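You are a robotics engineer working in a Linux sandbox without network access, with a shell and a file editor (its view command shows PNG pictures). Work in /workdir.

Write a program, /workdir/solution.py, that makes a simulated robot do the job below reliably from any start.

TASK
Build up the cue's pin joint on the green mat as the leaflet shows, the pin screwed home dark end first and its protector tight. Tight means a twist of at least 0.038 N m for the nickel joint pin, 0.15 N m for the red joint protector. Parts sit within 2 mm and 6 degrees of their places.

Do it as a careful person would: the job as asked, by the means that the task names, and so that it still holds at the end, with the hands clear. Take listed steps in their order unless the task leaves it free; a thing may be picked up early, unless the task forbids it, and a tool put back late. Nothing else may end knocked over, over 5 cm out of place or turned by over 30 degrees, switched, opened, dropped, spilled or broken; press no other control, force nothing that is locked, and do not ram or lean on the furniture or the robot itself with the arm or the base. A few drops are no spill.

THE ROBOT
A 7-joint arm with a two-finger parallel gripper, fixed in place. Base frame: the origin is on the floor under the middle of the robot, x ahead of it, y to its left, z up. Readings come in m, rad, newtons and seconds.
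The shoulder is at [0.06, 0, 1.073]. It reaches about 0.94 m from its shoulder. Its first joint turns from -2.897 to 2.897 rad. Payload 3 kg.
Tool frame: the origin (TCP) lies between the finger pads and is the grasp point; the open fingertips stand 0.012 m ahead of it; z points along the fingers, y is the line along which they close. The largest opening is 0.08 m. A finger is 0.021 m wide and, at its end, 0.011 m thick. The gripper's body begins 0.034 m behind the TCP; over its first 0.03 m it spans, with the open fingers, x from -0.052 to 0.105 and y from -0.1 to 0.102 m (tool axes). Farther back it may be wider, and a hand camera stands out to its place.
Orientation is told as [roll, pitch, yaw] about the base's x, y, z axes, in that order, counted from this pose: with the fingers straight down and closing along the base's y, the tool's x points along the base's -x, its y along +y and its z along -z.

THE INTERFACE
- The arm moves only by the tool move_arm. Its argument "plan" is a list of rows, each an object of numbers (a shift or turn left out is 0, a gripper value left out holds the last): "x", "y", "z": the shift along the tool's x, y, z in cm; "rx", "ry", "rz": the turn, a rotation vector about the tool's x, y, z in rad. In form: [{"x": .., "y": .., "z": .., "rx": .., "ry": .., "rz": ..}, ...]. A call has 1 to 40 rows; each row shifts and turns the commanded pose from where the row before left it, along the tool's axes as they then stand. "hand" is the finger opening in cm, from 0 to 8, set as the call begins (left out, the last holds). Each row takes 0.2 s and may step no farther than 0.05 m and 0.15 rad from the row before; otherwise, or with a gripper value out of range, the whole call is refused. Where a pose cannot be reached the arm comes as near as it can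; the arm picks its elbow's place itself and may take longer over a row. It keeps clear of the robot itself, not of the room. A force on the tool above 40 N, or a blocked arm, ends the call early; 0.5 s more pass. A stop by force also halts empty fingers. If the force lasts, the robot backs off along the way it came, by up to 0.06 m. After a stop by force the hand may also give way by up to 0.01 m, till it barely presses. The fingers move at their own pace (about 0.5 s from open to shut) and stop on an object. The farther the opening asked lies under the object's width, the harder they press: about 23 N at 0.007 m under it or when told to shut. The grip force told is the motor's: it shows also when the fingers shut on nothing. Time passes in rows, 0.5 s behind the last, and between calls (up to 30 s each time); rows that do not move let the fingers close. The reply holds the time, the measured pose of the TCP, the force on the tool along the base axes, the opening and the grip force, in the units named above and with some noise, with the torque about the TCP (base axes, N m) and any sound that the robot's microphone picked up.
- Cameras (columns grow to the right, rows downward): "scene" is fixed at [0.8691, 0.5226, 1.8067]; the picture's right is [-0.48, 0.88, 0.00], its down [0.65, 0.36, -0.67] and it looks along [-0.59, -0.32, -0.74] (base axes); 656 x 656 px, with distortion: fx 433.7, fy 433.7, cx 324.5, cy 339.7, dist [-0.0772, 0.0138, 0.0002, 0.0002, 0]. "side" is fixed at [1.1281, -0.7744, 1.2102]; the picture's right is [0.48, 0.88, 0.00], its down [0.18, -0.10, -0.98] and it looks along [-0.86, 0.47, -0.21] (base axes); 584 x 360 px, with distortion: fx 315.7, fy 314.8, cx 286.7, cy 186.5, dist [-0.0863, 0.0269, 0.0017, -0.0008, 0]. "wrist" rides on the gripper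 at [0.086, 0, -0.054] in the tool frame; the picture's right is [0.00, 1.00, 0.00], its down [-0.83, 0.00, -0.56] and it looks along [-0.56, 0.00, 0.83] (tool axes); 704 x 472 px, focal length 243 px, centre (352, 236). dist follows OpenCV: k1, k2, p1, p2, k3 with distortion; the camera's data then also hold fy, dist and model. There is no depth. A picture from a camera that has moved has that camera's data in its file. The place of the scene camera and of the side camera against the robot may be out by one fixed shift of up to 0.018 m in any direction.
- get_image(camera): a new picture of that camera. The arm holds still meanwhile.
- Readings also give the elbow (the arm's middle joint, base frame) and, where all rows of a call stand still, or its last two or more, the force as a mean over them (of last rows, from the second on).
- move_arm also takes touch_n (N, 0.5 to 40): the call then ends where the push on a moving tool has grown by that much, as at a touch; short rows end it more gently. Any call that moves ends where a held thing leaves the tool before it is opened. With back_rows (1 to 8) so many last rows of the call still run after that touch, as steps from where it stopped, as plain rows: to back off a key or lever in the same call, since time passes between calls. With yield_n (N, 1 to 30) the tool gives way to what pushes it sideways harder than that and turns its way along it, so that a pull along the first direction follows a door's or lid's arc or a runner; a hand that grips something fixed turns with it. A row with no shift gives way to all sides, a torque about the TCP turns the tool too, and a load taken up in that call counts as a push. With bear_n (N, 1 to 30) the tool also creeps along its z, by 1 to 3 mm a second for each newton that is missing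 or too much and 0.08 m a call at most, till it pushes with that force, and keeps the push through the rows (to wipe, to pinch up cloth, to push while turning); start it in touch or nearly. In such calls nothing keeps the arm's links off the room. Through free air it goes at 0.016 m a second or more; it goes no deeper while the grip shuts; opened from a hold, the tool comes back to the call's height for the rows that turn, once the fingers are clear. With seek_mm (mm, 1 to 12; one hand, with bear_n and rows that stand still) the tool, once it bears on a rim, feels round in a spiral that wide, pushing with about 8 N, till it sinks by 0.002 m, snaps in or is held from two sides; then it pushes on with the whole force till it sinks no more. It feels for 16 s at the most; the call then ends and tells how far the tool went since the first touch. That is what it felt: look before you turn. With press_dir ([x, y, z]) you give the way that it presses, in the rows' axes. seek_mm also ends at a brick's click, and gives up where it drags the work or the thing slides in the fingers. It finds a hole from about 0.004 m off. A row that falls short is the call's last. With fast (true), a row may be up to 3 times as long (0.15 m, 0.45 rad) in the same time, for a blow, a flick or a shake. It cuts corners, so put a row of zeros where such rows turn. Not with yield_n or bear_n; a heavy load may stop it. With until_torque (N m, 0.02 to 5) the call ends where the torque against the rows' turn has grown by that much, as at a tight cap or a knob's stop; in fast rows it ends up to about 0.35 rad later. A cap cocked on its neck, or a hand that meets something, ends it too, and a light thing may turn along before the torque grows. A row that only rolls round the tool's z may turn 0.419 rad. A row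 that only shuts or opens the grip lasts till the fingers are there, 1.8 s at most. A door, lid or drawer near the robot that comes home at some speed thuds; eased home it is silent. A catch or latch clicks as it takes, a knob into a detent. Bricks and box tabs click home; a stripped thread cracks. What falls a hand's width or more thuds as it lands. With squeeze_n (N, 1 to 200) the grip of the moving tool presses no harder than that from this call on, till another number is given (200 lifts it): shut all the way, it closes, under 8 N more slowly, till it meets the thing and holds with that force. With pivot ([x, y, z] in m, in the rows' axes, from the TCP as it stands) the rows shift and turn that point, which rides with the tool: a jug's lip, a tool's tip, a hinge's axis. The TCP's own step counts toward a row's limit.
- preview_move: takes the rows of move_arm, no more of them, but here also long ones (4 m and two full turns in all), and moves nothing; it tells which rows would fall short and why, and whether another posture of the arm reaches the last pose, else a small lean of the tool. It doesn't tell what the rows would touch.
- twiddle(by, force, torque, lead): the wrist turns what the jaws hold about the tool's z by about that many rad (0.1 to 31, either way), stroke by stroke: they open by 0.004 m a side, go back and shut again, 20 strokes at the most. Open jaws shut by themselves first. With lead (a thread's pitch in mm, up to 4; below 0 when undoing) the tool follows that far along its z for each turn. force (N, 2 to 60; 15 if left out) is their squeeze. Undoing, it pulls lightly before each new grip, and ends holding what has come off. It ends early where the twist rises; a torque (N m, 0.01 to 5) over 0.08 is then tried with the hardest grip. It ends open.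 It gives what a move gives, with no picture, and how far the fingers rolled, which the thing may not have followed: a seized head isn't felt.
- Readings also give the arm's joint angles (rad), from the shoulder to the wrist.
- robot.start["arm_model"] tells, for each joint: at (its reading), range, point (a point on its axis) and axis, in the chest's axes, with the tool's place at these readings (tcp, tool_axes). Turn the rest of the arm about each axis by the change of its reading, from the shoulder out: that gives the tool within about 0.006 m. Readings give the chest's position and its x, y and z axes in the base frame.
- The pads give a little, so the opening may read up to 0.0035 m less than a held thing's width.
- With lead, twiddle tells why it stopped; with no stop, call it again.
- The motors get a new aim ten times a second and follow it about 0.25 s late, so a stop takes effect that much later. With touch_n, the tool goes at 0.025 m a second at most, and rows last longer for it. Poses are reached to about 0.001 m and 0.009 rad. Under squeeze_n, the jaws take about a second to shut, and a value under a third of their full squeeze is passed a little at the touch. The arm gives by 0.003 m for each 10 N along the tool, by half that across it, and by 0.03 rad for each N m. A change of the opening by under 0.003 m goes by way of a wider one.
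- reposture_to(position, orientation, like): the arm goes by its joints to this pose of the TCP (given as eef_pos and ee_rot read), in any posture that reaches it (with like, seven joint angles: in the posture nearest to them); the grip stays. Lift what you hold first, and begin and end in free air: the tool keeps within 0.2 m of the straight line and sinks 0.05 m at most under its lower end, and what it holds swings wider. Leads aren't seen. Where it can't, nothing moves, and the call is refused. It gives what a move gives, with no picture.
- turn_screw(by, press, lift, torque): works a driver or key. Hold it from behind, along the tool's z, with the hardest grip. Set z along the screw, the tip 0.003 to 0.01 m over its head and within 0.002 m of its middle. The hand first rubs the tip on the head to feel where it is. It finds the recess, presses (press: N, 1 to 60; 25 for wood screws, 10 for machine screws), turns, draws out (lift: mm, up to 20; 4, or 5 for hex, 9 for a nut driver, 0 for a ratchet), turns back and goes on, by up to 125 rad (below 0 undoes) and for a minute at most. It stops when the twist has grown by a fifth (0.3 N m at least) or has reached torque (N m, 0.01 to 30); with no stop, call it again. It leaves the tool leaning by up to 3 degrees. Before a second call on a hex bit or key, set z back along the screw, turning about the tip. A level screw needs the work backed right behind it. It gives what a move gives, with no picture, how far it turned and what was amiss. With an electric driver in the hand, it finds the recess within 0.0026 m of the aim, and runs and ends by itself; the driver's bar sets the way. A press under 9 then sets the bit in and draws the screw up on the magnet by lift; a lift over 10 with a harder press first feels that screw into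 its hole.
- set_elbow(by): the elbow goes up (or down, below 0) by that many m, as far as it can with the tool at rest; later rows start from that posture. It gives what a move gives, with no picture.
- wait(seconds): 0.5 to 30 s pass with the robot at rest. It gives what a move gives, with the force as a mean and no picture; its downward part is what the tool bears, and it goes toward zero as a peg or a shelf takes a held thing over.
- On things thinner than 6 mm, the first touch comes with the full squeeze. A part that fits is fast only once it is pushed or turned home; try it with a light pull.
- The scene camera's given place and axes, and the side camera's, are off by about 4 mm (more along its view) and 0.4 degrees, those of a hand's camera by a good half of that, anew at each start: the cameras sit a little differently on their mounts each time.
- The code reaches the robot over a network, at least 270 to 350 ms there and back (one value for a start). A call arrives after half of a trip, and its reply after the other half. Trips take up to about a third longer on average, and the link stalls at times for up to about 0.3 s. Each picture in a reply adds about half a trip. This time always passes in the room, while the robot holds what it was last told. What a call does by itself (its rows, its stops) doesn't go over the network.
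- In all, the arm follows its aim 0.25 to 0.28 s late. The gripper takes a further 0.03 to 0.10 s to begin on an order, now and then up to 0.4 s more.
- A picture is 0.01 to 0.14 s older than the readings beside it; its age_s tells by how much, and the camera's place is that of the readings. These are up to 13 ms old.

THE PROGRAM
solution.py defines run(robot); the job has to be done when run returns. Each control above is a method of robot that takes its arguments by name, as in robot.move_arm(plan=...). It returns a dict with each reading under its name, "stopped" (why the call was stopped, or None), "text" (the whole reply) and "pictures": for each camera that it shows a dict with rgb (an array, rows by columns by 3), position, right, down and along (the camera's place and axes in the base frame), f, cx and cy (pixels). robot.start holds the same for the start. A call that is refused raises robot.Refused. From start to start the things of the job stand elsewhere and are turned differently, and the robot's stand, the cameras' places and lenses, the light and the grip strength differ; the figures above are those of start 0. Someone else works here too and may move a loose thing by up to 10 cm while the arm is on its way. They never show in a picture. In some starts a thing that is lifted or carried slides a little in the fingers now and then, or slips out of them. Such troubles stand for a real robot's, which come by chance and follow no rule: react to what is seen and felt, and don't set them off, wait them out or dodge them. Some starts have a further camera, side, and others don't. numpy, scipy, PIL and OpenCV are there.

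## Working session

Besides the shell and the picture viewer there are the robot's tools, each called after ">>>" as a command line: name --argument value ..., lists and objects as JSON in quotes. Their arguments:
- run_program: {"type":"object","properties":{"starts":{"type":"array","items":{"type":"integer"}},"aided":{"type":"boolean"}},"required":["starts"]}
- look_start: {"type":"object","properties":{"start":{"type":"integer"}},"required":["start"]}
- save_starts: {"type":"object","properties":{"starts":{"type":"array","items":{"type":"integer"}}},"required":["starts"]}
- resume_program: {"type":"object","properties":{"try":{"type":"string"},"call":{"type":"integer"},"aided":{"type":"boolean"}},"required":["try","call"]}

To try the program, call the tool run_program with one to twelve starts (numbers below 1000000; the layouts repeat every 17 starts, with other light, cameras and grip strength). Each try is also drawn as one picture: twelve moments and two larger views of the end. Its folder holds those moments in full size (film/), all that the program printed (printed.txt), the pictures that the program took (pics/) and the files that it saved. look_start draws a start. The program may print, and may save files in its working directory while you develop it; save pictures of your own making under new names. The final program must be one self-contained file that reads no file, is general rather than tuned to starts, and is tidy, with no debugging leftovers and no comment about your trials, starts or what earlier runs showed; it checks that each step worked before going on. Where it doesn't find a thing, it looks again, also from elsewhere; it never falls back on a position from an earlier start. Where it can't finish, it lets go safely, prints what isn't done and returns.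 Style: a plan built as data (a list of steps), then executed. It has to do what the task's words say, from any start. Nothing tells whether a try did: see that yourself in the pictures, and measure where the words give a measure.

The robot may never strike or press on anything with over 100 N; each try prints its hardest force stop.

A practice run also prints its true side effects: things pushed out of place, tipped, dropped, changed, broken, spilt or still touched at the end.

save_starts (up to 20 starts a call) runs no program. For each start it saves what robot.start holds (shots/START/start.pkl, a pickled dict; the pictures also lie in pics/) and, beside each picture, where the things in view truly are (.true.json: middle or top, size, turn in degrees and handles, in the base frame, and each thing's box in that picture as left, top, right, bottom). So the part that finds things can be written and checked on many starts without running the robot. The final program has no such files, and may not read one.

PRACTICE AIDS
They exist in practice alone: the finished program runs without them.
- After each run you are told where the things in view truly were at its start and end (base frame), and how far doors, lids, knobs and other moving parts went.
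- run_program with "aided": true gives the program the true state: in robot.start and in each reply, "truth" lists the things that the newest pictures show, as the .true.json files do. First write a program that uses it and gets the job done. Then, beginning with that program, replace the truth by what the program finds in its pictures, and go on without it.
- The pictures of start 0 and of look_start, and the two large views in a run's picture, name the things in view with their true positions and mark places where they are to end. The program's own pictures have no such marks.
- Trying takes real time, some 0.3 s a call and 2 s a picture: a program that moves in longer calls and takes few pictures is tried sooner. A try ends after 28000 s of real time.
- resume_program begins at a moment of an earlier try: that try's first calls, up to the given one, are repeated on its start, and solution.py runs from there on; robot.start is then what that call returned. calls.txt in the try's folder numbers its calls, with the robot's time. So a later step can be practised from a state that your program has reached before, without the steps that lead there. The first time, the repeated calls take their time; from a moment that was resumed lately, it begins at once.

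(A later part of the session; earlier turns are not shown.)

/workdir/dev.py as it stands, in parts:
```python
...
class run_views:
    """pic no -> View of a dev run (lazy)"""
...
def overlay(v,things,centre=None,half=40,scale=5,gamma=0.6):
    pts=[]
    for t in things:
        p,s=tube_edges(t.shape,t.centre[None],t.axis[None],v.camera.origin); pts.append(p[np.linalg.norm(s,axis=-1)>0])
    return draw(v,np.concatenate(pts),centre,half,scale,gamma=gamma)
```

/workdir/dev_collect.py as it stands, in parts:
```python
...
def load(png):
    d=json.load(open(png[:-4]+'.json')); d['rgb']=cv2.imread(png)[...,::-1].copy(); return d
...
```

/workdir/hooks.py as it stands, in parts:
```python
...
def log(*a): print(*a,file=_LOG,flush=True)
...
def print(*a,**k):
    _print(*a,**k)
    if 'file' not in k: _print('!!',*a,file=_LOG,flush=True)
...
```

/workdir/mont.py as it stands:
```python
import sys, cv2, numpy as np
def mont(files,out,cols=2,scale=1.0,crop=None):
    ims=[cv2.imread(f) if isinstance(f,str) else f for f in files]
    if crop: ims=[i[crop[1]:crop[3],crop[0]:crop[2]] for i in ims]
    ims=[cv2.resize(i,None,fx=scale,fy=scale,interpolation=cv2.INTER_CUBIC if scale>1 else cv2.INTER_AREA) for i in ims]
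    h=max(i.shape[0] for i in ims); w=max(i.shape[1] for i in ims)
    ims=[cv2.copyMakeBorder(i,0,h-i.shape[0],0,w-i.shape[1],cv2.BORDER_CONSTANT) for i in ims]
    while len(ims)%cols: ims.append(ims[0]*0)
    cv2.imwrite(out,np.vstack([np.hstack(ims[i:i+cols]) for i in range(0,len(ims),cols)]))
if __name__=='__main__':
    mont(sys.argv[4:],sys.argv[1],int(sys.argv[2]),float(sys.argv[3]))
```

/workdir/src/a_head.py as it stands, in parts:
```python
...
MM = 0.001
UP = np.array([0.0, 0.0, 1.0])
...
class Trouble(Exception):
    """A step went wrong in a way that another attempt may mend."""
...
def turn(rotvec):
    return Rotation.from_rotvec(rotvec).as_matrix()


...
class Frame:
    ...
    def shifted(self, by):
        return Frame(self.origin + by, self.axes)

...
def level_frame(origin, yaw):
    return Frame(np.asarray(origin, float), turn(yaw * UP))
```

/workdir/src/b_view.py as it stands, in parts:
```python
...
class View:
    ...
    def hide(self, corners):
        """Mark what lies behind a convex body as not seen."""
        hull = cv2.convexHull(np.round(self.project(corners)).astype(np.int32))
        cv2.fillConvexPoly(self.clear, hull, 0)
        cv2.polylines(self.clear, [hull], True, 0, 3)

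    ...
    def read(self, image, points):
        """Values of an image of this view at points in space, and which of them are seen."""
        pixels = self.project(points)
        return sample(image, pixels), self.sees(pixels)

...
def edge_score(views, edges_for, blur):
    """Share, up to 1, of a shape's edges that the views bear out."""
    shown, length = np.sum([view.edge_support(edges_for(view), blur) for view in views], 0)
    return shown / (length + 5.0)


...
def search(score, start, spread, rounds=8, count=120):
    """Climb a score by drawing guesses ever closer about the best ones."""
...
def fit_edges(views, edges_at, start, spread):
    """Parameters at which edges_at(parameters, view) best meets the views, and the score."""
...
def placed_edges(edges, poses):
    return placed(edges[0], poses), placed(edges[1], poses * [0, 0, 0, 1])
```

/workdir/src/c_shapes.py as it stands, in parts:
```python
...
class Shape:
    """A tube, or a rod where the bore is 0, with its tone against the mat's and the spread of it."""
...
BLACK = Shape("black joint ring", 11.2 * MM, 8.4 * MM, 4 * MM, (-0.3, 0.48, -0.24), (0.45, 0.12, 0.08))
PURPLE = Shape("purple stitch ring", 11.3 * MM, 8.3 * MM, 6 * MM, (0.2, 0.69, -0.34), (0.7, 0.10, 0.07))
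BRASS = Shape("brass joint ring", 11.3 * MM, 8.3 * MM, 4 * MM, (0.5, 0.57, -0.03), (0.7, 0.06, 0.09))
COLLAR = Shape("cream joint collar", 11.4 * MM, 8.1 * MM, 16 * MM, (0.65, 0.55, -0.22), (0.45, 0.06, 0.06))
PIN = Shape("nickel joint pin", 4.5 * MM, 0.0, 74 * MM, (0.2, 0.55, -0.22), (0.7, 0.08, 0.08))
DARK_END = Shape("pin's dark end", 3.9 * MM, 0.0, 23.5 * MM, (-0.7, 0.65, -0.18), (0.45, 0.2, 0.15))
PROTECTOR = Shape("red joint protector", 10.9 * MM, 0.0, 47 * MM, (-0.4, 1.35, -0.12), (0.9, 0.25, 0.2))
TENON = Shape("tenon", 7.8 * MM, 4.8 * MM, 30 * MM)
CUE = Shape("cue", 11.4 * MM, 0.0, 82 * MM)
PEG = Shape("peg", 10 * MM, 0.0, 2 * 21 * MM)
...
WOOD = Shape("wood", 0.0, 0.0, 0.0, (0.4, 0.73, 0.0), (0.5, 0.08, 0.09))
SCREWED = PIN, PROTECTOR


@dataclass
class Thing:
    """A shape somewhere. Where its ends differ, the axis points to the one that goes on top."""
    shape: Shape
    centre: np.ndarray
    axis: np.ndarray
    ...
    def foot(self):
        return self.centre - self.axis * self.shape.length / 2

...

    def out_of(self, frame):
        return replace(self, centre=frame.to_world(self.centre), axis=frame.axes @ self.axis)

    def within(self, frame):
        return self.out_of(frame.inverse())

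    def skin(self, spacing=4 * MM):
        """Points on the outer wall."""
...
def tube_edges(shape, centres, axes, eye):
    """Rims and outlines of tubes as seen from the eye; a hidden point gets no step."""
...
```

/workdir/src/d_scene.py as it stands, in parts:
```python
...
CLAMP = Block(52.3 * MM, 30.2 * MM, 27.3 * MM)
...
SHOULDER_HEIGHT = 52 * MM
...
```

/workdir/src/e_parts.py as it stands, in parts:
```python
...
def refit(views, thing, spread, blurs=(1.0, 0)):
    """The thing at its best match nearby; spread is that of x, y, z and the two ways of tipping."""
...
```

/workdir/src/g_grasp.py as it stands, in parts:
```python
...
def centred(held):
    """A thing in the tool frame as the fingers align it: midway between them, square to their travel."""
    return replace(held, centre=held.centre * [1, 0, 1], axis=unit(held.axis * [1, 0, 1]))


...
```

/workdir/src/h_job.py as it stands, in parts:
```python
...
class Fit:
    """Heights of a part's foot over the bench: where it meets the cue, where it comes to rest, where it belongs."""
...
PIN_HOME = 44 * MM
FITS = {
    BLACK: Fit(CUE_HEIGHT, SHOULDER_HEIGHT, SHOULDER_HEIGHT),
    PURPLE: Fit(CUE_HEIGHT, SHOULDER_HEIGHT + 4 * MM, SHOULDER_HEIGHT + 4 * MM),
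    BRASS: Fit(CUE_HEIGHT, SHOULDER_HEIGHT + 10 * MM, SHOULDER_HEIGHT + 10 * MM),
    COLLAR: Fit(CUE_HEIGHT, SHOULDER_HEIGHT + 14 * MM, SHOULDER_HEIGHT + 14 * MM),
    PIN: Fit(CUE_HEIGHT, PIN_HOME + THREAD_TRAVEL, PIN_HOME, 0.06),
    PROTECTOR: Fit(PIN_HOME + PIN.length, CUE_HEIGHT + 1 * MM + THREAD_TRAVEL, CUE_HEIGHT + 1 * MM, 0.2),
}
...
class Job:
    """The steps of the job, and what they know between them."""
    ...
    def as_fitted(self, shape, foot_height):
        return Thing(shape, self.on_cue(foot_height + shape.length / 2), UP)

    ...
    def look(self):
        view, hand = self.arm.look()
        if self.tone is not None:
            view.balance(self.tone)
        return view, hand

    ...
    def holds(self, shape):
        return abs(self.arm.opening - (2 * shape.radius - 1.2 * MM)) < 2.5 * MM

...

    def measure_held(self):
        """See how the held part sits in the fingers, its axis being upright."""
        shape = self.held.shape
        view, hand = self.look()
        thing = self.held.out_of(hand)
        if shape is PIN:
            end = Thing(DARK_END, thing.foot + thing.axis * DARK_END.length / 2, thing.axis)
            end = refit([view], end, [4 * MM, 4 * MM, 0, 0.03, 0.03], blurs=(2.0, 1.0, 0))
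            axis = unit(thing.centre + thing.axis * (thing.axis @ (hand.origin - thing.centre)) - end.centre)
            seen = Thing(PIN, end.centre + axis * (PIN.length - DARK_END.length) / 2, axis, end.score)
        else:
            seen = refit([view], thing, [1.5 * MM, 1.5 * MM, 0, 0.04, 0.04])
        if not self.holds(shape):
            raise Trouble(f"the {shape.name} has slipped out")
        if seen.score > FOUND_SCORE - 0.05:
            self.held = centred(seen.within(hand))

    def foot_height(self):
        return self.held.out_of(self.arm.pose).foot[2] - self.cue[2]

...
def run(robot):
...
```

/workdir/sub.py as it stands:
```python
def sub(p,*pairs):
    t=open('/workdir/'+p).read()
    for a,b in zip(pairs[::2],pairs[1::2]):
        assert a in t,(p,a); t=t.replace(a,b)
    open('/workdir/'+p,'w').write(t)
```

```bash
cd /workdir && cat /tmp/gr.py; cat /tmp/all.sh; ls runs/022_start19; grep -v '^    #' runs/022_start11/log.txt | cut -c1-220 | head -150
```

```text
exec(open('/workdir/dev.py').read())
ST=pickle.load(open('stations.pkl','rb'))
SH=dict(black=BLACK,purple=PURPLE,brass=BRASS,cream=COLLAR,nickel=PIN,red=PROTECTOR)
F={**pickle.load(open('/tmp/found0.pkl','rb')),**pickle.load(open('/tmp/found9.pkl','rb'))}
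for s in map(int,sys.argv[1:]):
    o,yw,bo,by,tone=ST[s]; B=Bench(level_frame(o,yw),level_frame(bo,by)); t0=time.time()
    for k,sh in SH.items(): B.parts[sh]=Thing(sh,*F[s,k])
    if s==4: B.parts[BRASS]=Thing(BRASS,B.station.to_world([.006,-.085,.012]),UP)
    if s==0: B.parts[PROTECTOR].axis*=np.sign(-B.parts[PROTECTOR].axis[1])
    cue=Thing(CUE,o+UP*.041,UP); line=''
    for k,sh in SH.items():
        t=B.parts.pop(sh); R=Room(B,B.others(sh)+[cue],t.centre)
        try: g=R.best(grasps_for(t,B),2*sh.radius-2*MM,lambda p:True)
        except Trouble: line+=' | %s NONE'%k; continue
        h=t.within(g.pose)
        line+=' | %s c%.1f y%.1f l%.0f w%.0f x%.0f z%.0f'%(k[:3],R.clearance(g.pose,g.opening,2*sh.radius-2*MM)*1000,wrist_yaw(g.pose)-yw-np.pi/2,np.degrees(np.arcsin(-g.pose.axes[2,0])),g.opening*1000,h.centre[0]*1000,h.centre[2]*1000)+' p%.0f'%np.degrees(np.arcsin(-h.axis[0]))
    print(s,line,'%.0fs'%(time.time()-t0),flush=True)
export OMP_NUM_THREADS=1 OPENBLAS_NUM_THREADS=1; cd /workdir; python $1 0 1 2 3 4 5 6 7 8 > /tmp/o1 2>&1 & python $1 9 10 11 12 13 14 15 16 > /tmp/o2 2>&1; wait; cat /tmp/o1 /tmp/o2
calls.txt
film
film.png
log.txt
pics
printed.txt
solution.py
views.pkl
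STEP find the green mat real 0 cpu 0
STEP find the parts real 13 cpu 4
STEP put on the black joint ring real 95 cpu 25
  CLOSE pic 13 black [146.8 521.1 742.4] tilt 0 sc 0.71 err [-0.2  0.1  0.4] ttilt 0 rating 0.71
  POSE [146.8 521.1 752.9] yaw 0.43 lean -0 w 36 low 1 cost 2.6 room 5.0
  ONE pic 14 black [147.1 521.8 742.4] tilt 0 sc 0.69 err [0.1 0.8 0.4] ttilt 0 moved [0.3 0.7 0. ]
  HELD [-0.   0.  10.5] pitch 0.0
  POSE [239.3 753.2 805. ] yaw 0.24 lean 0 w 32 low 0 cost 0.0 room 5.0
  ONE pic 15 black [238.1 752.6 852.5] tilt 2 sc 0.62 err [-0.9 -0.4  1.5] ttilt 0 moved [-0.8 -1.1  0. ]
  HELD [ 1.1  0.  10.5] pitch 1.5
  TRUE in hand [ 0.5  0.2 11.6] tilt 0 centre [0.239, 0.753, 0.851]
  TRUE in hand [ 0.6 -0.2 11.9] tilt 1 centre [0.239, 0.758, 0.825]
  EXP black (4, 0) pic 16 touch True h 1.9 -> 1.7 [-4.1  0.4  0.1]
  TRUE in hand [ 1.3  0.2 13.3] tilt 0 centre [0.239, 0.75, 0.824]
  EXP black (-4, 0) pic 17 touch True h 2.3 -> 2.3 [ 2.6 -0.1 -0.1]
  TRUE in hand [ 0.1 -0.3 13.4] tilt 0 centre [0.236, 0.752, 0.824]
  EXP black (0, 3) pic 18 touch True h 2.4 -> 2.3 [ 2.1  3.6 -0. ]
  TRUE in hand [ 0.4  0.1 11.5] tilt 0 centre [0.24, 0.758, 0.824]
  EXP black (3, 0) pic 19 touch True h 0.5 -> 0.6 [-2.8 -1.7  0.1]
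  TRUE in hand [-1.   0.2 11.7] tilt 1 centre [0.239, 0.751, 0.824]
  EXP black (-3, 0) pic 20 touch True h 0.7 -> 0.6 [ 3.9  0.2 -0.1]
  TRUE in hand [ 0.5 -1.5 11.5] tilt 0 centre [0.241, 0.754, 0.824]
  EXP black (0, -2) pic 21 touch True h 0.5 -> 0.1 [ 0.3  0.1 -0. ]
  TRUE in hand [-0.2  0.8 11.6] tilt 1 centre [0.241, 0.756, 0.824]
  EXP black (2, 0) pic 22 touch True h 0.6 -> 0.5 [-1.5 -2.5  0. ]
  TRUE in hand [ 0.6 -0.2 11.8] tilt 1 centre [0.24, 0.752, 0.824]
  EXP black (-2, 0) pic 23 touch True h 0.8 -> -15.1 [ 0.8 -1.6 -0. ]
  TRUE in hand [ 0.1  0.  11.7] tilt 1 centre [0.238, 0.755, 0.824]
  EXP black (1, 0) pic 24 touch True h 0.7 -> 0.5 [-2.2  2.3  0.1]
  TRUE in hand [ 0.5 -0.6 11.4] tilt 1 centre [0.24, 0.753, 0.822]
  EXP black (-1, 0) pic 25 touch True h -1.6 -> -17.8 [ 0.9 -0.9 -0. ]
  TRUE in hand [-0.9  0.4 10.4] tilt 1 centre [0.239, 0.754, 0.824]
  EXP black (0, 1) pic 26 touch True h -0.6 -> 0.5 [ 0.9  0.7 -0. ]
  ONE pic 27 black [238.  753.  848.9] tilt 1 sc 0.62 err [-0.  -1.   0.9] ttilt 1 moved [-0.7  0.4 -0. ]
  HELD [ 0.7  0.  10.5] pitch 2.0
  TRUE in hand [-0.7  1.2 12.1] tilt 1 centre [0.238, 0.754, 0.848]
  SINK 2 over rest 30.8
  OFFER black [0. 0.] False foot 90.8 [ 0.3 -0.2]
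  ONE pic 28 black [239.6 751.7 832.6] tilt 2 sc 0.63 err [ 0.6 -2.3  1.6] ttilt 0 moved [-0.1 -1.4  0. ]
  HELD [ 2.1  0.  10.5] pitch 1.7
  TRUE in hand [-0.2  0.6 12.8] tilt 0 centre [0.239, 0.754, 0.831]
  SINK 2 over rest 30.6
  OFFER black [1.7 0. ] False foot 90.3 [-1.1  0.5]
  SINK 2 over rest 1.9
  OFFER black [-1.7  0. ] True foot 53.9 [ 2.2 -0.8]
  CHECK pic 30 black [240.1 753.5 793.5] tilt 0 sc 0.48 err [ 0.1  0.5 -0.5] ttilt 0 off [ 0.8  0.3 -0.9]
STEP put on the purple stitch ring real 368 cpu 28
  CLOSE pic 32 purple [165.9 678.7 743.4] tilt 0 sc 0.67 err [-0.1  0.7  0.4] ttilt 0 rating 0.67
  POSE [165.9 678.7 752.9] yaw 0.42 lean -0 w 37 low 1 cost 0.9 room 5.0
  ONE pic 33 purple [165.9 677.2 743.4] tilt 0 sc 0.66 err [-0.1 -0.8  0.4] ttilt 0 moved [-0.  -1.5  0. ]
  HELD [-0.  -0.   9.5] pitch 0.0
  POSE [239.3 753.2 809. ] yaw 0.24 lean 0 w 33 low 0 cost 0.0 room 5.0
  ONE pic 34 purple [238.9 757.1 854.7] tilt 5 sc 0.40 err [-0.1  3.1 -2.3] ttilt 1 moved [-0.8  3.7  0. ]
  HELD [-3.7  0.   9.5] pitch -1.1
  TRUE in hand [-0.2  1.2  7.1] tilt 1 centre [0.239, 0.754, 0.857]
  SINK 2 over rest 24.2
  OFFER purple [0. 0.] False foot 86.7 [-0.3  0. ]
  ONE pic 35 purple [238.2 753.1 830.3] tilt 1 sc 0.52 err [ 0.2  3.1 -2.7] ttilt 0 moved [-0.6 -0.4 -0. ]
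  HELD [-3.3  0.   9.5] pitch -2.5
  TRUE in hand [-0.4  1.   6.7] tilt 0 centre [0.238, 0.75, 0.833]
  SINK 2 over rest -2.2
  OFFER purple [1.7 0. ] True foot 53.8 [1.3 2. ]
  CHECK pic 37 purple [240.1 753.4 799. ] tilt 0 sc 0.37 err [0.1 0.4 0. ] ttilt 0 off [ 0.9  0.2 -0.5]
STEP put on the brass joint ring real 457 cpu 29
  CLOSE pic 39 brass [217.4 548.  742.4] tilt 0 sc 0.86 err [-0.6  0.   0.4] ttilt 0 rating 0.86
  POSE [217.4 548.  752.9] yaw 0.28 lean -0 w 37 low 1 cost 2.6 room 5.0
  ONE pic 40 brass [217.8 547.7 742.4] tilt 0 sc 0.69 err [-0.2 -0.3  0.4] ttilt 0 moved [ 0.5 -0.4  0. ]
  HELD [-0.   0.  10.5] pitch 0.0
  POSE [239.3 753.2 815. ] yaw 0.24 lean 0 w 33 low 0 cost 0.0 room 5.0
  ONE pic 41 brass [239.2 753.3 854.1] tilt 1 sc 0.58 err [-0.8  1.3 -0.9] ttilt 0 moved [-0.   1.7  0. ]
  HELD [-1.7  0.  10.5] pitch -1.0
  TRUE in hand [-0.5 -0.2  9.9] tilt 0 centre [0.24, 0.752, 0.855]
  SINK 2 over rest -0.8
  OFFER brass [0. 0.] True foot 61.2 [1.2 1.8]
  CHECK pic 43 brass [238.5 752.9 805.7] tilt 0 sc 0.33 err [-1.5 -0.1  1.7] ttilt 0 off [-0.7 -0.3  1.3]
STEP put on the cream collar real 525 cpu 31
  CLOSE pic 45 cream [273.9 682.6 748.4] tilt 0 sc 0.79 err [-0.1  0.6  0.4] ttilt 0 rating 0.79
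  POSE [273.9 682.6 752.9] yaw 0.04 lean -0 w 37 low 1 cost 0.1 room 5.0
  ONE pic 46 cream [273.9 680.4 748.4] tilt 0 sc 0.74 err [-0.1 -1.6  0.4] ttilt 0 moved [ 0.  -2.2  0. ]
!! put on the cream collar: the hand met something on its way down
STEP let go real 550 cpu 32
STEP put on the cream collar real 552 cpu 32
SURVEY pic 51 station [239.3 753.6 740.4] cue [239.3 753.2 740.5] board [  -0.2 -150.6   -0. ] mount [ 86.   -0.6 -53. ]
   red [326.4 724.2 763.9] tilt 0 sc 0.80 err [-1.6  0.2 -0.1] ttilt 0 ['0.80', '0.80', '0.40', '0.39']
   cream [273.2 682.3 748.4] tilt 0 sc 0.76 err [-0.8  0.3  0.4] ttilt 0 ['0.76', '0.76', '0.55', '0.49']
   nickel [319.9 603.3 787.4] tilt 0 sc 0.49 err [-1.1  0.3 -0.6] ttilt 0 ['0.49']
  CLOSE pic 53 cream [273.5 682.3 748.4] tilt 0 sc 0.80 err [-0.5  0.3  0.4] ttilt 0 rating 0.80
  POSE [273.5 682.3 752.9] yaw 1.09 lean -0 w 37 low 1 cost 0.2 room -0.5
  ONE pic 54 cream [274.8 681.8 748.4] tilt 0 sc 0.73 err [ 0.8 -0.2  0.4] ttilt 0 moved [ 1.3 -0.5  0. ]
  HELD [-0.  -0.   4.5] pitch 0.0
  POSE [239.3 753.2 819. ] yaw 0.24 lean 0 w 33 low 0 cost 0.0 room 5.0
  ONE pic 55 cream [239.6 749.5 860.4] tilt 3 sc 0.39 err [ 0.6 -4.5  3.4] ttilt 0 moved [ 0.2 -3.5  0. ]
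  HELD [ 3.5 -0.   4.5] pitch 3.0
  TRUE in hand [-1.1 -0.7  7.5] tilt 0 centre [0.239, 0.754, 0.857]
  TRUE in hand [ 0.2 -0.6  8.9] tilt 3 centre [0.239, 0.761, 0.831]
  EXP cream (4, 0) pic 56 touch True h 4.8 -> 4.7 [-3.8  0.6  0.2]
  TRUE in hand [0.1 0.2 7.4] tilt 3 centre [0.24, 0.752, 0.83]
  EXP cream (-4, 0) pic 57 touch True h 2.3 -> -8.8 [ 4.9 -1.  -0.2]
  TRUE in hand [-0.3 -0.   8.1] tilt 3 centre [0.236, 0.758, 0.831]
  EXP cream (0, 3) pic 58 touch True h 3.9 -> 4.0 [-0.8  3.2  0.1]
  TRUE in hand [0.1 0.5 9.1] tilt 3 centre [0.239, 0.759, 0.831]
  EXP cream (3, 0) pic 59 touch True h 4.9 -> 4.8 [-2.1 -0.3  0.1]
  TRUE in hand [0.3 0.2 8.4] tilt 3 centre [0.24, 0.755, 0.831]
  EXP cream (-3, 0) pic 60 touch True h 4.3 -> 3.8 [ 2.2 -0.2 -0.1]
  TRUE in hand [-0.1 -0.   9.7] tilt 3 centre [0.241, 0.757, 0.831]
  EXP cream (0, -2) pic 61 touch True h 5.5 -> 5.6 [ 0.2 -1.7 -0. ]
  TRUE in hand [ 0.1 -0.2  8.7] tilt 3 centre [0.24, 0.758, 0.831]
  EXP cream (2, 0) pic 62 touch True h 4.6 -> 4.6 [-1.2 -0.7  0.1]
  TRUE in hand [-0.2  1.1  8.1] tilt 3 centre [0.239, 0.755, 0.831]
  EXP cream (-2, 0) pic 63 touch True h 3.9 -> 4.3 [ 1.9  0.9 -0.1]
  TRUE in hand [0.6 0.9 7.7] tilt 3 centre [0.24, 0.757, 0.831]
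  EXP cream (1, 0) pic 64 touch True h 3.6 -> 4.4 [-1.3 -1.   0.1]
  TRUE in hand [-0.2 -0.5  8.6] tilt 3 centre [0.239, 0.756, 0.831]
  EXP cream (-1, 0) pic 65 touch True h 4.4 -> 3.7 [ 0.  -1.4  0. ]
  TRUE in hand [1.4 0.8 7.9] tilt 3 centre [0.237, 0.756, 0.831]
  EXP cream (0, 1) pic 66 touch True h 3.8 -> 4.1 [ 0.2  3.4 -0. ]
  ONE pic 67 cream [237.1 752.5 855.9] tilt 1 sc 0.39 err [ 1.1 -3.5  3.9] ttilt 3 moved [ 0.2  0.  -0. ]
  HELD [ 3.4 -0.   4.5] pitch 3.3
  TRUE in hand [-0.4  1.   8.3] tilt 3 centre [0.236, 0.756, 0.852]
  SINK 2 over rest 20.6
  OFFER cream [0. 0.] False foot 93.4 [-0.2 -0.3]
  ONE pic 68 cream [240.8 750.4 841.2] tilt 4 sc 0.42 err [ 1.8 -5.6  3.2] ttilt 3 moved [ 1.9 -1.9 -0. ]
  HELD [ 5.4 -0.   4.4] pitch 7.2
  TRUE in hand [0.6 0.  8.6] tilt 3 centre [0.239, 0.756, 0.838]
  SINK 2 over rest 20.4
  OFFER cream [1.7 0. ] False foot 94.7 [1.1 2.3]
  SINK 2 over rest 20.5
  OFFER cream [-1.7  0. ] False foot 94.3 [ 0.4 -1.3]
  SINK 2 over rest 20.1
  OFFER cream [0.  1.6] False foot 94.9 [-2.5 -1.7]
  SINK 2 over rest 21.1
  OFFER cream [ 0.  -1.6] False foot 94.7 [ 2. -1.]
  ONE pic 69 cream [242.9 751.9 842.6] tilt 1 sc 0.40 err [ 2.9 -7.1  3.6] ttilt 7 moved [ 1.8 -0.3  0. ]
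  HELD [ 5.7 -0.   4.3] pitch 7.6
  TRUE in hand [-0.8  1.3  9.4] tilt 7 centre [0.24, 0.759, 0.839]
  SINK 2 over rest 20.5
  OFFER cream [3.3 0. ] False foot 92.7 [0.4 4.8]
  SINK 2 over rest 21.1
  OFFER cream [-3.3  0. ] False foot 93.5 [-0.4 -3.2]
  SINK 2 over rest 20.9
  OFFER cream [1.8 1.8] False foot 93.6 [-1.5  1. ]
  SINK 2 over rest 20.6
  OFFER cream [-1.8 -1.8] False foot 95.1 [ 1.7 -1. ]
  SINK 2 over rest 20.4
  OFFER cream [ 1.8 -1.8] False foot 95.2 [2.5 2.4]
  SINK 2 over rest 20.4
  OFFER cream [-1.8  1.8] False foot 93.8 [-3.3 -3. ]
!! put on the cream collar: the cream joint collar does not go on
STEP let go real 853 cpu 45
!! Not done: put on the cream collar; put in the pin, dark end first; screw the pin home; tighten the pin; put on the protector; screw the protector home; tighten the protector; take the hand away
```

```bash
cd /workdir
python - <<'E'
from sub import sub
sub('src/c_shapes.py','3.9 * MM, 0.0, 23.5 * MM','3.9 * MM, 0.0, 22 * MM','10.9 * MM, 0.0, 47 * MM','10.9 * MM, 0.0, 48 * MM')
E
cat sub.py; cat > /tmp/h2.py <<'E'
exec(open('/workdir/dev.py').read())
D=pickle.load(open('/tmp/held.pkl','rb')); SH={'black':BLACK,'cream':COLLAR,'nickel':PIN,'red':PROTECTOR}
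D+=[(11,'purple',34,np.array([-.3,0,6.9])*MM),(11,'brass',41,np.array([-.3,0,9.9])*MM),(11,'cream',69,np.array([-.5,0,9])*MM)]; SH.update(purple=PURPLE,brass=BRASS)
for s,n,k,c in D:
    v=run_views('runs/022_start%d'%s)[k]; sh=SH[n]
    t=Thing(sh,c,-UP)
    if sh is PIN: t=Thing(DARK_END,c+UP*(38-11)*MM,-UP)
    print(s,n,'true',c*1000)
    for dz in (0,3):
        u=replace(t,centre=t.centre*[0,0,1]-UP*dz*MM).out_of(v.hand); out='    dz%d'%dz
        for sp,bl in (([1.5*MM,1.5*MM,0,0,0],(1,0)),([3*MM,3*MM,3*MM,.1,.1],(1.5,.7,0))):
            a=refit([v],u,sp,bl).within(v.hand); out+=' | %s pitch %.1f sc %.3f'%((a.centre-t.centre)*1000,np.degrees(np.arctan2(-a.axis[0],-a.axis[2])),a.score)
        print(out)
E
python /tmp/h2.py
```

```text
def sub(p,*pairs):
    t=open('/workdir/'+p).read()
    for a,b in zip(pairs[::2],pairs[1::2]):
        assert a in t,(p,a); t=t.replace(a,b)
    open('/workdir/'+p,'w').write(t)
19 black true [ 0.8   0.07 12.21]
    dz0 | [-1.52  0.13 -0.  ] pitch 0.0 sc 0.633 | [-4.15  0.11  2.25] pitch -4.5 sc 0.678
    dz3 | [ 1.9   0.23 -2.99] pitch -0.0 sc 0.580 | [-1.76  0.25  0.39] pitch -2.5 sc 0.650
19 cream true [-0.31 -0.18  4.37]
    dz0 | [-0.78  0.2   0.  ] pitch 0.0 sc 0.410 | [-2.17  0.38  0.92] pitch -0.1 sc 0.458
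    dz3 | [ 1.3  -1.89 -3.01] pitch 0.0 sc 0.304 | [ 0.77 -0.56 -2.09] pitch -3.7 sc 0.422
19 nickel true [ 0.25 -0.02 10.1 ]
    dz0 | [ 0.05  0.04 -0.  ] pitch 0.0 sc 0.647 | [ 0.76 -0.11 -0.95] pitch -0.2 sc 0.655
    dz3 | [ 2.46 -0.12 -3.01] pitch 0.0 sc 0.636 | [ 2.1  -0.08 -2.5 ] pitch -0.9 sc 0.655
19 red true [0.8  0.11 0.47]
    dz0 | [-2.    0.19 -0.  ] pitch 0.0 sc 0.666 | [-0.7   1.12 -1.29] pitch 1.9 sc 0.721
    dz3 | [ 0.95  0.08 -3.  ] pitch 0.0 sc 0.637 | [-0.42  1.17 -1.5 ] pitch 1.6 sc 0.719
27 black true [0.51 0.18 9.89]
    dz0 | [-0.01  0.47 -0.  ] pitch 0.0 sc 0.630 | [-3.18 -0.12  1.98] pitch -3.7 sc 0.680
    dz3 | [ 3.64 -0.03 -3.  ] pitch 0.0 sc 0.601 | [-1.02  0.16  0.43] pitch -1.9 sc 0.666
27 cream true [-0.72  0.08  4.27]
    dz0 | [-0.65  0.09  0.01] pitch 0.0 sc 0.541 | [-2.24 -0.06  1.02] pitch -0.2 sc 0.590
    dz3 | [ 3.93  0.02 -3.02] pitch 0.0 sc 0.457 | [-2.2  -0.03  0.99] pitch -0.2 sc 0.588
27 nickel true [-1.43  0.03 10.81]
    dz0 | [ 0.26 -0.2   0.  ] pitch 0.0 sc 0.660 | [ 3.1  -0.1  -2.53] pitch -4.8 sc 0.702
    dz3 | [ 2.97  0.09 -3.01] pitch 0.0 sc 0.672 | [ 5.54  0.09 -5.32] pitch -6.4 sc 0.714
27 red true [0.06 0.12 1.44]
    dz0 | [-2.57 -0.4   0.01] pitch -0.0 sc 0.680 | [-0.97 -0.18 -1.39] pitch 3.6 sc 0.802
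    dz3 | [ 1. -0. -3.] pitch 0.0 sc 0.678 | [-0.75 -0.16 -1.57] pitch 3.5 sc 0.801
11 black true [ 0.42 -0.24 11.93]
    dz0 | [-0.06  0.2   0.  ] pitch 0.0 sc 0.610 | [-4.36  0.46  3.2 ] pitch -3.8 sc 0.673
    dz3 | [ 2.41  0.87 -3.  ] pitch -0.0 sc 0.593 | [ 0.17  0.23 -0.14] pitch -0.7 sc 0.623
11 cream true [ 0.13 -0.13  8.4 ]
    dz0 | [-0.38 -0.15 -0.  ] pitch 0.0 sc 0.461 | [-2.91  0.29  1.85] pitch -0.3 sc 0.540
    dz3 | [ 1.82  0.37 -3.  ] pitch 0.0 sc 0.316 | [-0.42  0.12 -0.35] pitch 6.1 sc 0.476
11 purple true [-0.3  0.   6.9]
    dz0 | [-0.26  1.92 -0.  ] pitch -0.0 sc 0.308 | [-0.88  0.67  0.89] pitch 0.3 sc 0.372
    dz3 | [ 3.55  1.56 -3.  ] pitch 0.0 sc 0.293 | [0.   0.83 0.31] pitch 0.6 sc 0.372
11 brass true [-0.3  0.   9.9]
    dz0 | [-0.66 -0.12 -0.  ] pitch 0.0 sc 0.568 | [-3.6   0.27  2.2 ] pitch -2.7 sc 0.598
    dz3 | [ 2.63 -0.45 -2.99] pitch 0.0 sc 0.508 | [-3.08  0.21  1.81] pitch -2.6 sc 0.594
11 cream true [-0.5  0.   9. ]
    dz0 | [-0.55 -0.21  0.13] pitch 0.0 sc 0.511 | [-2.34  0.04  1.41] pitch 0.1 sc 0.560
    dz3 | [ 3.75  1.24 -3.4 ] pitch 0.0 sc 0.326 | [-2.3   0.02  1.4 ] pitch 0.1 sc 0.560
```

```bash
cd /workdir && python - <<'E'
import json,glob
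for t in json.load(open(glob.glob('shots/0/pics/*scene.true.json')[0])): print(t['name'],t.get('size'))
E
cat > /tmp/h3.py <<'E'
exec(open('/workdir/dev.py').read())
D=pickle.load(open('/tmp/held.pkl','rb')); SH={'black':BLACK,'cream':COLLAR,'nickel':PIN,'red':PROTECTOR}
D+=[(11,'purple',34,np.array([-.3,0,6.9])*MM),(11,'brass',41,np.array([-.3,0,9.9])*MM)]; SH.update(purple=PURPLE,brass=BRASS)
from scipy.optimize import minimize
ims=[]
for s,n,k,c in sorted(D,key=lambda d:d[1]):
    v=run_views('runs/022_start%d'%s)[k]; sh=SH[n]
    if sh is PIN: continue
    def mk(p): return Thing(replace(sh,radius=sh.radius+p[2]*MM,bore=sh.bore and sh.bore+p[3]*MM,length=sh.length+p[4]*MM),c+np.array([p[0],p[1],0])*MM,-UP).out_of(v.hand)
    def sc(P): return np.array([edge_score([v],lambda w:tube_edges(t.shape,t.centre[None],t.axis[None],w.camera.origin),0)[0] for t in map(mk,P)])
    p,b=search(sc,np.zeros(5),[.7,.3,.4,.4,.8],rounds=8,count=64); t=mk(p)
    print(s,n,'dx dy',p[:2],'R %.2f r %.2f L %.2f'%(t.shape.radius*1e3,t.shape.bore*1e3,t.shape.length*1e3),'%.2f -> %.2f'%(sc(np.zeros((1,5)))[0],b))
    if (s,n) in ((27,'cream'),(27,'red'),(11,'purple'),(27,'black')): ims.append(overlay(v,[t],half=80,scale=3) if sh is PROTECTOR else overlay(v,[t],half=48,scale=5)); ims[-1]=ims[-1][:480,:480]
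cv2.imwrite('v/m.png',np.hstack(ims))
E
python /tmp/h3.py
```

```text
19 black dx dy [-1.32 -0.09] R 11.47 r 8.60 L 2.79 0.40 -> 0.61
27 black dx dy [-0.37 -0.16] R 10.92 r 8.85 L 3.80 0.50 -> 0.69
11 black dx dy [-0.04  0.12] R 10.66 r 9.04 L 3.37 0.52 -> 0.70
11 brass dx dy [-0.61 -0.1 ] R 11.03 r 8.94 L 3.39 0.43 -> 0.66
19 cream dx dy [-0.9   0.05] R 10.86 r 8.73 L 16.61 0.29 -> 0.47
27 cream dx dy [-0.95 -0.1 ] R 10.94 r 8.73 L 16.28 0.35 -> 0.56
11 cream dx dy [-0.39 -0.27] R 11.04 r 8.43 L 15.77 0.43 -> 0.52
11 purple dx dy [ 0.61 -0.27] R 11.04 r 8.89 L 5.31 0.37 -> 0.62
19 red dx dy [-0.97 -0.06] R 10.58 r 0.00 L 48.81 0.27 -> 0.60
27 red dx dy [-0.8  -0.22] R 10.13 r 0.00 L 48.91 0.34 -> 0.61Traceback (most recent call last):
  File "<stdin>", line 2, in <module>
TypeError: string indices must be integers, not 'str'
```

View /workdir/v/m.png

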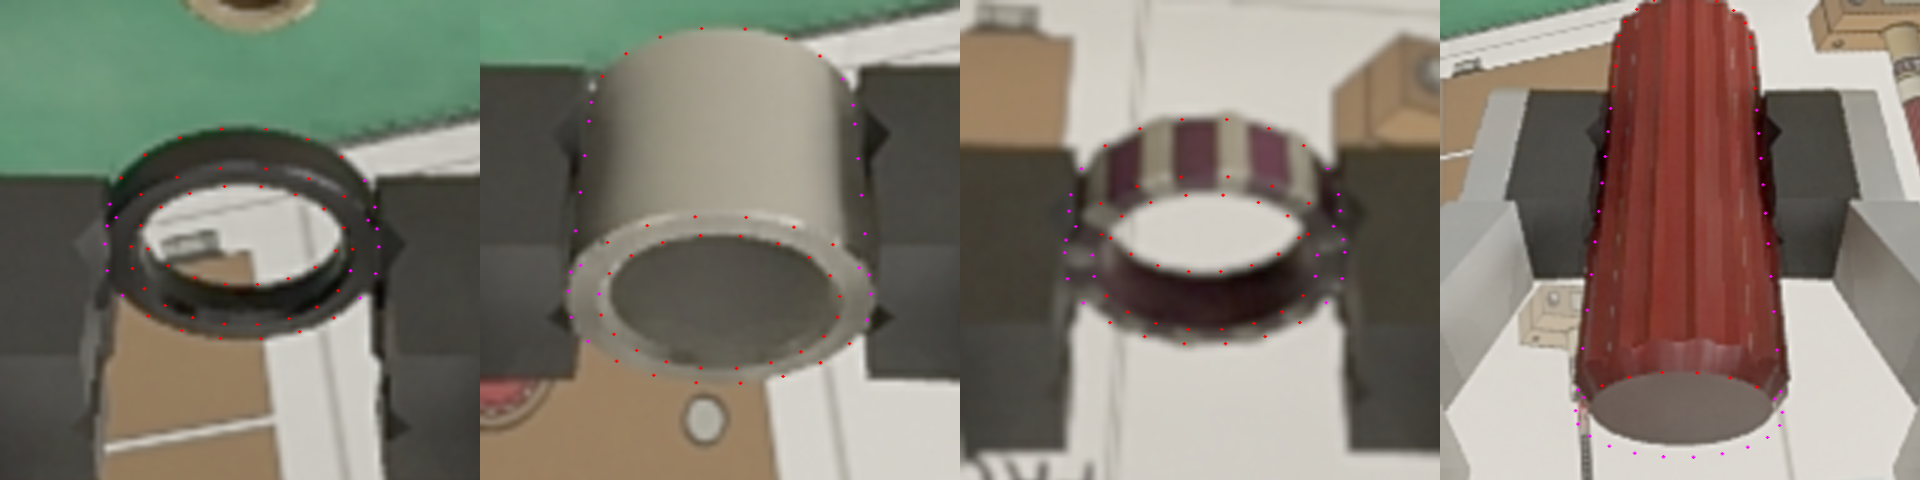

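```bash
cd /workdir && python - <<'E'
from sub import sub
sub('src/c_shapes.py',
'DARK_END = Shape("pin\'s dark end", 3.9 * MM, 0.0, 22 * MM, (-0.7, 0.65, -0.18), (0.45, 0.2, 0.15))\n','',
'SCREWED = PIN, PROTECTOR\n','''SCREWED = PIN, PROTECTOR

# What the hand camera makes out of a part in the fingers, from its foot up.
CLOSE_UP = {ring: replace(ring, radius=10.9 * MM, bore=8.85 * MM) for ring in (BLACK, PURPLE, BRASS)}
CLOSE_UP[COLLAR] = replace(COLLAR, radius=10.95 * MM, bore=8.6 * MM)
CLOSE_UP[PIN] = Shape("pin's dark end", 3.9 * MM, 0.0, 22 * MM, (-0.7, 0.65, -0.18), (0.45, 0.2, 0.15))
CLOSE_UP[PROTECTOR] = replace(PROTECTOR, radius=10.6 * MM, length=45.5 * MM)
''',
'''    def out_of(self, frame):''','''    def reshaped(self, shape):
        """Another shape on the same foot."""
        return replace(self, shape=shape, centre=self.foot + self.axis * shape.length / 2)

    def out_of(self, frame):''')
t=open('/tmp/h2.py').read()
t=t.replace("    if sh is PIN: t=Thing(DARK_END,c+UP*(38-11)*MM,-UP)\n","    if sh is PIN: t.centre=c+UP*MM\n    t=t.reshaped(CLOSE_UP[sh])\n").replace("(a.centre-t.centre)","(a.foot-t.foot)").replace("([1.5*MM,1.5*MM,0,0,0],(1,0))","([2.5*MM,2.5*MM,0,0,0],(1.5,.7,0))").replace("print(out)","print(out,end='')").replace("print(s,n,'true',c*1000)","print('\\n%d %-6s'%(s,n),end='')")
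t=t.replace("out+=' | %s pitch %.1f sc %.3f'%((a.foot-t.foot)*1000,","out+=' | x%5.1f z%5.1f p%5.1f %.2f'%(*((a.foot-t.foot)*1000)[::2],")
open('/tmp/h2.py','w').write(t)
E
python /tmp/h2.py
```

```text
19 black     dz0 | x -1.2 z -0.0 p  0.0 0.71 | x -2.0 z  0.7 p -3.2 0.73    dz3 | x  2.3 z -3.0 p -0.0 0.65 | x -2.1 z  0.8 p -3.2 0.73
19 cream     dz0 | x -1.2 z  0.0 p  0.0 0.45 | x -0.2 z -0.1 p  1.9 0.47    dz3 | x  3.0 z -3.0 p  0.0 0.41 | x  2.3 z -1.4 p  3.5 0.45
19 nickel    dz0 | x  0.0 z -0.0 p  0.0 0.65 | x  0.7 z -1.0 p -0.2 0.65    dz3 | x  2.5 z -3.0 p  0.0 0.64 | x  1.9 z -2.5 p -0.9 0.66
19 red       dz0 | x -1.1 z -0.0 p  0.0 0.63 | x  2.7 z -2.8 p  6.3 0.68    dz3 | x -0.7 z -3.0 p  0.0 0.55 | x  2.9 z -3.6 p  4.6 0.68
27 black     dz0 | x -0.4 z -0.0 p  0.0 0.76 | x -2.3 z  1.4 p -1.8 0.77    dz3 | x  3.2 z -3.0 p  0.0 0.64 | x -0.5 z  0.1 p -0.0 0.77
27 cream     dz0 | x -1.1 z  0.0 p  0.0 0.61 | x  0.2 z -0.8 p  0.3 0.64    dz3 | x  3.3 z -3.0 p  0.0 0.46 | x  0.3 z -0.8 p  0.3 0.64
27 nickel    dz0 | x  0.3 z  0.0 p  0.0 0.66 | x  2.2 z -2.6 p -4.8 0.70    dz3 | x  3.0 z -3.0 p  0.0 0.67 | x  4.3 z -5.4 p -6.4 0.71
27 red       dz0 | x -1.4 z  0.0 p -0.0 0.67 | x  3.3 z -3.5 p  6.9 0.78    dz3 | x -1.0 z -3.0 p  0.0 0.59 | x  3.4 z -3.6 p  6.9 0.78
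11 black     dz0 | x -0.0 z  0.0 p  0.0 0.72 | x -1.7 z  1.3 p -2.1 0.75    dz3 | x  3.1 z -3.0 p -0.0 0.65 | x -1.5 z  1.1 p -1.9 0.75
11 cream     dz0 | x -0.3 z -0.0 p  0.0 0.52 | x -0.4 z -0.0 p  0.2 0.52    dz3 | x  3.1 z -3.0 p  0.0 0.37 | x  1.8 z -1.2 p  5.5 0.51
11 purple    dz0 | x  0.9 z  0.0 p  0.0 0.37 | x -1.5 z  1.5 p -1.8 0.41    dz3 | x  4.6 z -3.0 p -0.0 0.26 | x  0.1 z  0.5 p -0.5 0.40
11 brass     dz0 | x -0.4 z -0.0 p  0.0 0.68 | x -0.8 z  0.3 p -0.9 0.68    dz3 | x  3.4 z -3.0 p  0.0 0.59 | x  0.7 z -0.8 p  0.1 0.68
11 cream     dz0 | x -0.9 z  0.2 p  0.0 0.50 | x  0.6 z -0.7 p  1.1 0.53    dz3 | x  3.5 z -3.4 p -0.0 0.42 | x  0.5 z -0.7 p  1.1 0.53
```

```bash
cd /workdir && python - <<'E'
from sub import sub
t=open('src/h_job.py').read()
a=t.index('    def measure_held(self):'); b=t.index('    def foot_height(self):')
t=t[:a]+'''    def see_held(self, view, hand):
        """Correct the held part's place in the fingers from a view, its axis being upright."""
        shape = self.held.shape
        if not self.holds(shape):
            raise Trouble(f"the {shape.name} has slipped out")
        expected = self.held.out_of(hand).reshaped(CLOSE_UP[shape])
        kept, slid = (refit([view], expected, [2.5 * MM, 2.5 * MM, depth, 0, 0], blurs=(1.5, 0.7, 0))
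                      for depth in (0, 3 * MM))
        seen = slid if slid.score > kept.score + 0.05 else kept
        self.held = centred(seen.reshaped(shape).within(hand))

    def cue_shift(self, view):
        """How far from its known place a view shows the cue."""
        things = [self.as_fitted(shape, FITS[shape].home).reshaped(CLOSE_UP[shape])
                  for shape in self.fitted if shape not in SCREWED][-2:]
        things += [self.as_fitted(SHAFT, CLAMP.height)]
        things += [self.as_fitted(TENON, SHOULDER_HEIGHT)] * (COLLAR not in self.fitted)
        edges = [tube_edges(thing.shape, thing.centre[None], thing.axis[None], view.camera.origin) for thing in things]
        edges.append(placed_edges(CLAMP.edges(3 * MM), np.append(self.cue, self.station.yaw)[None]))
        points, steps = (np.concatenate(both, 1) for both in zip(*edges))
        return fit_edges([view], lambda shifts, _: (points + shifts[:, None], steps),
                         np.zeros(3), [1.5 * MM, 1.5 * MM, 1 * MM])[0]

    def learn_from_miss(self):
        """With the held part resting on the cue's end, see where the hand and the part truly are."""
        view, hand = self.look()
        self.see_held(view, hand)
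        held = self.held.out_of(hand)
        view.hide(replace(held, shape=replace(held.shape, radius=held.shape.radius + 2 * MM)).skin())
        shift = self.cue_shift(view)
        ray = held.foot - view.camera.origin
        drop = self.cue[2] + shift[2] + FITS[held.shape].meets - held.foot[2]
        self.held = centred(replace(held, centre=held.centre + ray * drop / ray[2]).within(hand))
        self.arm.aim = hand.shifted(-shift)

'''+t[b:]
open('src/h_job.py','w').write(t)
sub('src/c_shapes.py','CUE = Shape(','SHAFT = Shape("shaft", 11 * MM, 0.0, 24.7 * MM)\nCUE = Shape(','length=45.5 * MM)','length=48 * MM)',
 'replace(PROTECTOR, radius=10.6 * MM, length=48 * MM)','replace(PROTECTOR, radius=10.6 * MM)')
sub('src/h_job.py','Fit(PIN_HOME + PIN.length,','Fit(PIN_HOME + PIN.length + 2 * MM,')
E
cat > /tmp/c2.py <<'E'
exec(open('/workdir/dev.py').read())
import re
SH={'black':BLACK,'cream':COLLAR,'nickel':PIN,'red':PROTECTOR}; HELD={(s,n):c for s,n,k,c in pickle.load(open('/tmp/held.pkl','rb'))}
class A: opening=0
for s in map(int,sys.argv[1:]):
    run='runs/022_start%d'%s; V=run_views(run); T=open(run+'/log.txt').read(); R={}
    j=Job.__new__(Job); j.cue=np.array(re.search(r'cue \[(.*?)\]',T).group(1).split(),float)*MM; j.station=level_frame(j.cue,0); j.arm=A(); j.holds=lambda s:True
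    for l in T.split('\n'):
        if l.startswith('  TRUE'): tr=np.array(eval(l.split('centre')[1]))
        if 'EXP' not in l: continue
        n=l.split()[1]; sh=SH[n]; k=int(re.search(r'pic (\d+)',l).group(1)); v=V[k]; h0,h1=map(float,re.search(r'h (\S+) -> (\S+)',l).groups())
        j.fitted=list(FITS)[:list(FITS).index(sh)]; j.held=Thing(sh,HELD[s,n]*[0,0,1]+UP*MM*(sh is PIN),-UP); j.look=lambda:(v,v.hand)
        j.learn_from_miss(); Y=turn(v.hand.yaw*UP)
        m=(j.held.out_of(j.arm.aim).foot-j.cue)@Y*1000; true=(tr-{11:[.24,.753,0],19:[.39,.653,0],27:[.39,.603,0]}[s])@Y*1000
        R.setdefault(n,[]).append((*m[:2],*true[:2],h1-h0<-1.5 or h0<-2.5,(j.held.centre-HELD[s,n])[2]*1000-(sh is PIN),(v.hand.origin-j.arm.aim.origin)[2]*1000))
    for n,r in R.items():
        r=np.array(r); ok=r[:,4]==0; e=r[ok,:2]-r[ok,2:4]
        print(s,n,'bias',e.mean(0),'sd',e.std(0),'held dz %.1f+-%.1f'%(r[ok,5].mean(),r[ok,5].std()),'sft z %.1f+-%.1f'%(r[:,6].mean(),r[:,6].std()),'IN at',' '.join('(%.1f %.1f)'%tuple(x[:2]) for x in r[~ok]),'| out near',' '.join('(%.1f %.1f)'%tuple(x[:2]) for x in r[ok] if np.hypot(*x[:2])<2),flush=True)
E
export OMP_NUM_THREADS=1; python /tmp/c2.py 19 11 & python /tmp/c2.py 27; wait
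```

```text
19 black bias [ 1.01 -0.  ] sd [0.46 0.34] held dz 0.1+-0.3 sft z 0.4+-0.4 IN at (-0.9 1.0) (-12.0 -0.2) (-7.8 0.5) | out near 
19 cream bias [ 1.15 -0.02] sd [0.34 0.29] held dz 0.2+-0.3 sft z 0.1+-0.6 IN at (-0.7 0.3) (-0.9 0.0) (-0.9 0.3) (-1.8 0.0) | out near (-0.9 0.9)
19 nickel bias [-1.6  -0.03] sd [1.6  0.23] held dz 0.3+-0.3 sft z -0.1+-0.6 IN at (-1.6 -0.0) (-1.1 0.8) | out near (-0.4 -0.9) (-0.4 -0.6) (-1.2 -1.5) (-1.0 -0.3) (-0.1 1.4)
19 red bias [1.91 0.01] sd [0.27 0.22] held dz 0.7+-0.1 sft z -0.1+-0.5 IN at (3.8 -0.6) (-1.3 -0.3) (-2.1 -0.9) (-5.1 -0.2) (-3.7 -0.1) (-1.3 -0.4) (-3.0 0.2) | out near (-1.9 -0.2)
27 black bias [1.07 0.14] sd [0.44 0.22] held dz 0.8+-0.3 sft z -0.1+-0.5 IN at (0.9 -0.3) (-0.8 0.9) | out near (-1.7 -0.6) (-0.1 -1.4) (-1.2 -0.1)
27 cream bias [1.02 0.03] sd [0.24 0.28] held dz 0.4+-0.1 sft z 0.1+-0.4 IN at (-0.7 -0.1) (-1.3 -0.3) (-0.6 0.3) | out near (-0.9 -1.4)
27 nickel bias [-2.97  0.09] sd [1.93 0.26] held dz 1.3+-0.4 sft z -0.6+-0.5 IN at (-1.3 -0.1) (-4.1 -0.0) (-0.7 -0.3) (-0.6 -0.2) | out near (-0.5 -0.7) (-0.8 -0.4) (-0.2 -0.5) (0.8 -1.3)
27 red bias [3.59 0.05] sd [0.57 0.28] held dz 1.0+-0.6 sft z -0.6+-0.8 IN at (4.6 0.1) (1.1 2.5) (5.7 -0.7) (1.3 -2.3) (-2.9 -0.3) (-2.4 -0.4) (-3.5 -0.5) (-3.2 0.1) | out near (-1.7 -0.2) (-1.8 -0.3) (-1.0 -0.4)
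11 black bias [ 0.81 -0.01] sd [0.54 0.2 ] held dz 0.2+-0.3 sft z -0.5+-0.5 IN at (-0.8 0.2) (-2.8 -0.1) | out near (-1.7 0.8) (-1.6 1.1) (1.3 -0.8) (0.9 1.1)
11 cream bias [1.59 0.22] sd [0.25 0.32] held dz 0.7+-0.2 sft z -0.1+-0.4 IN at (-0.6 0.3) | out near 
```

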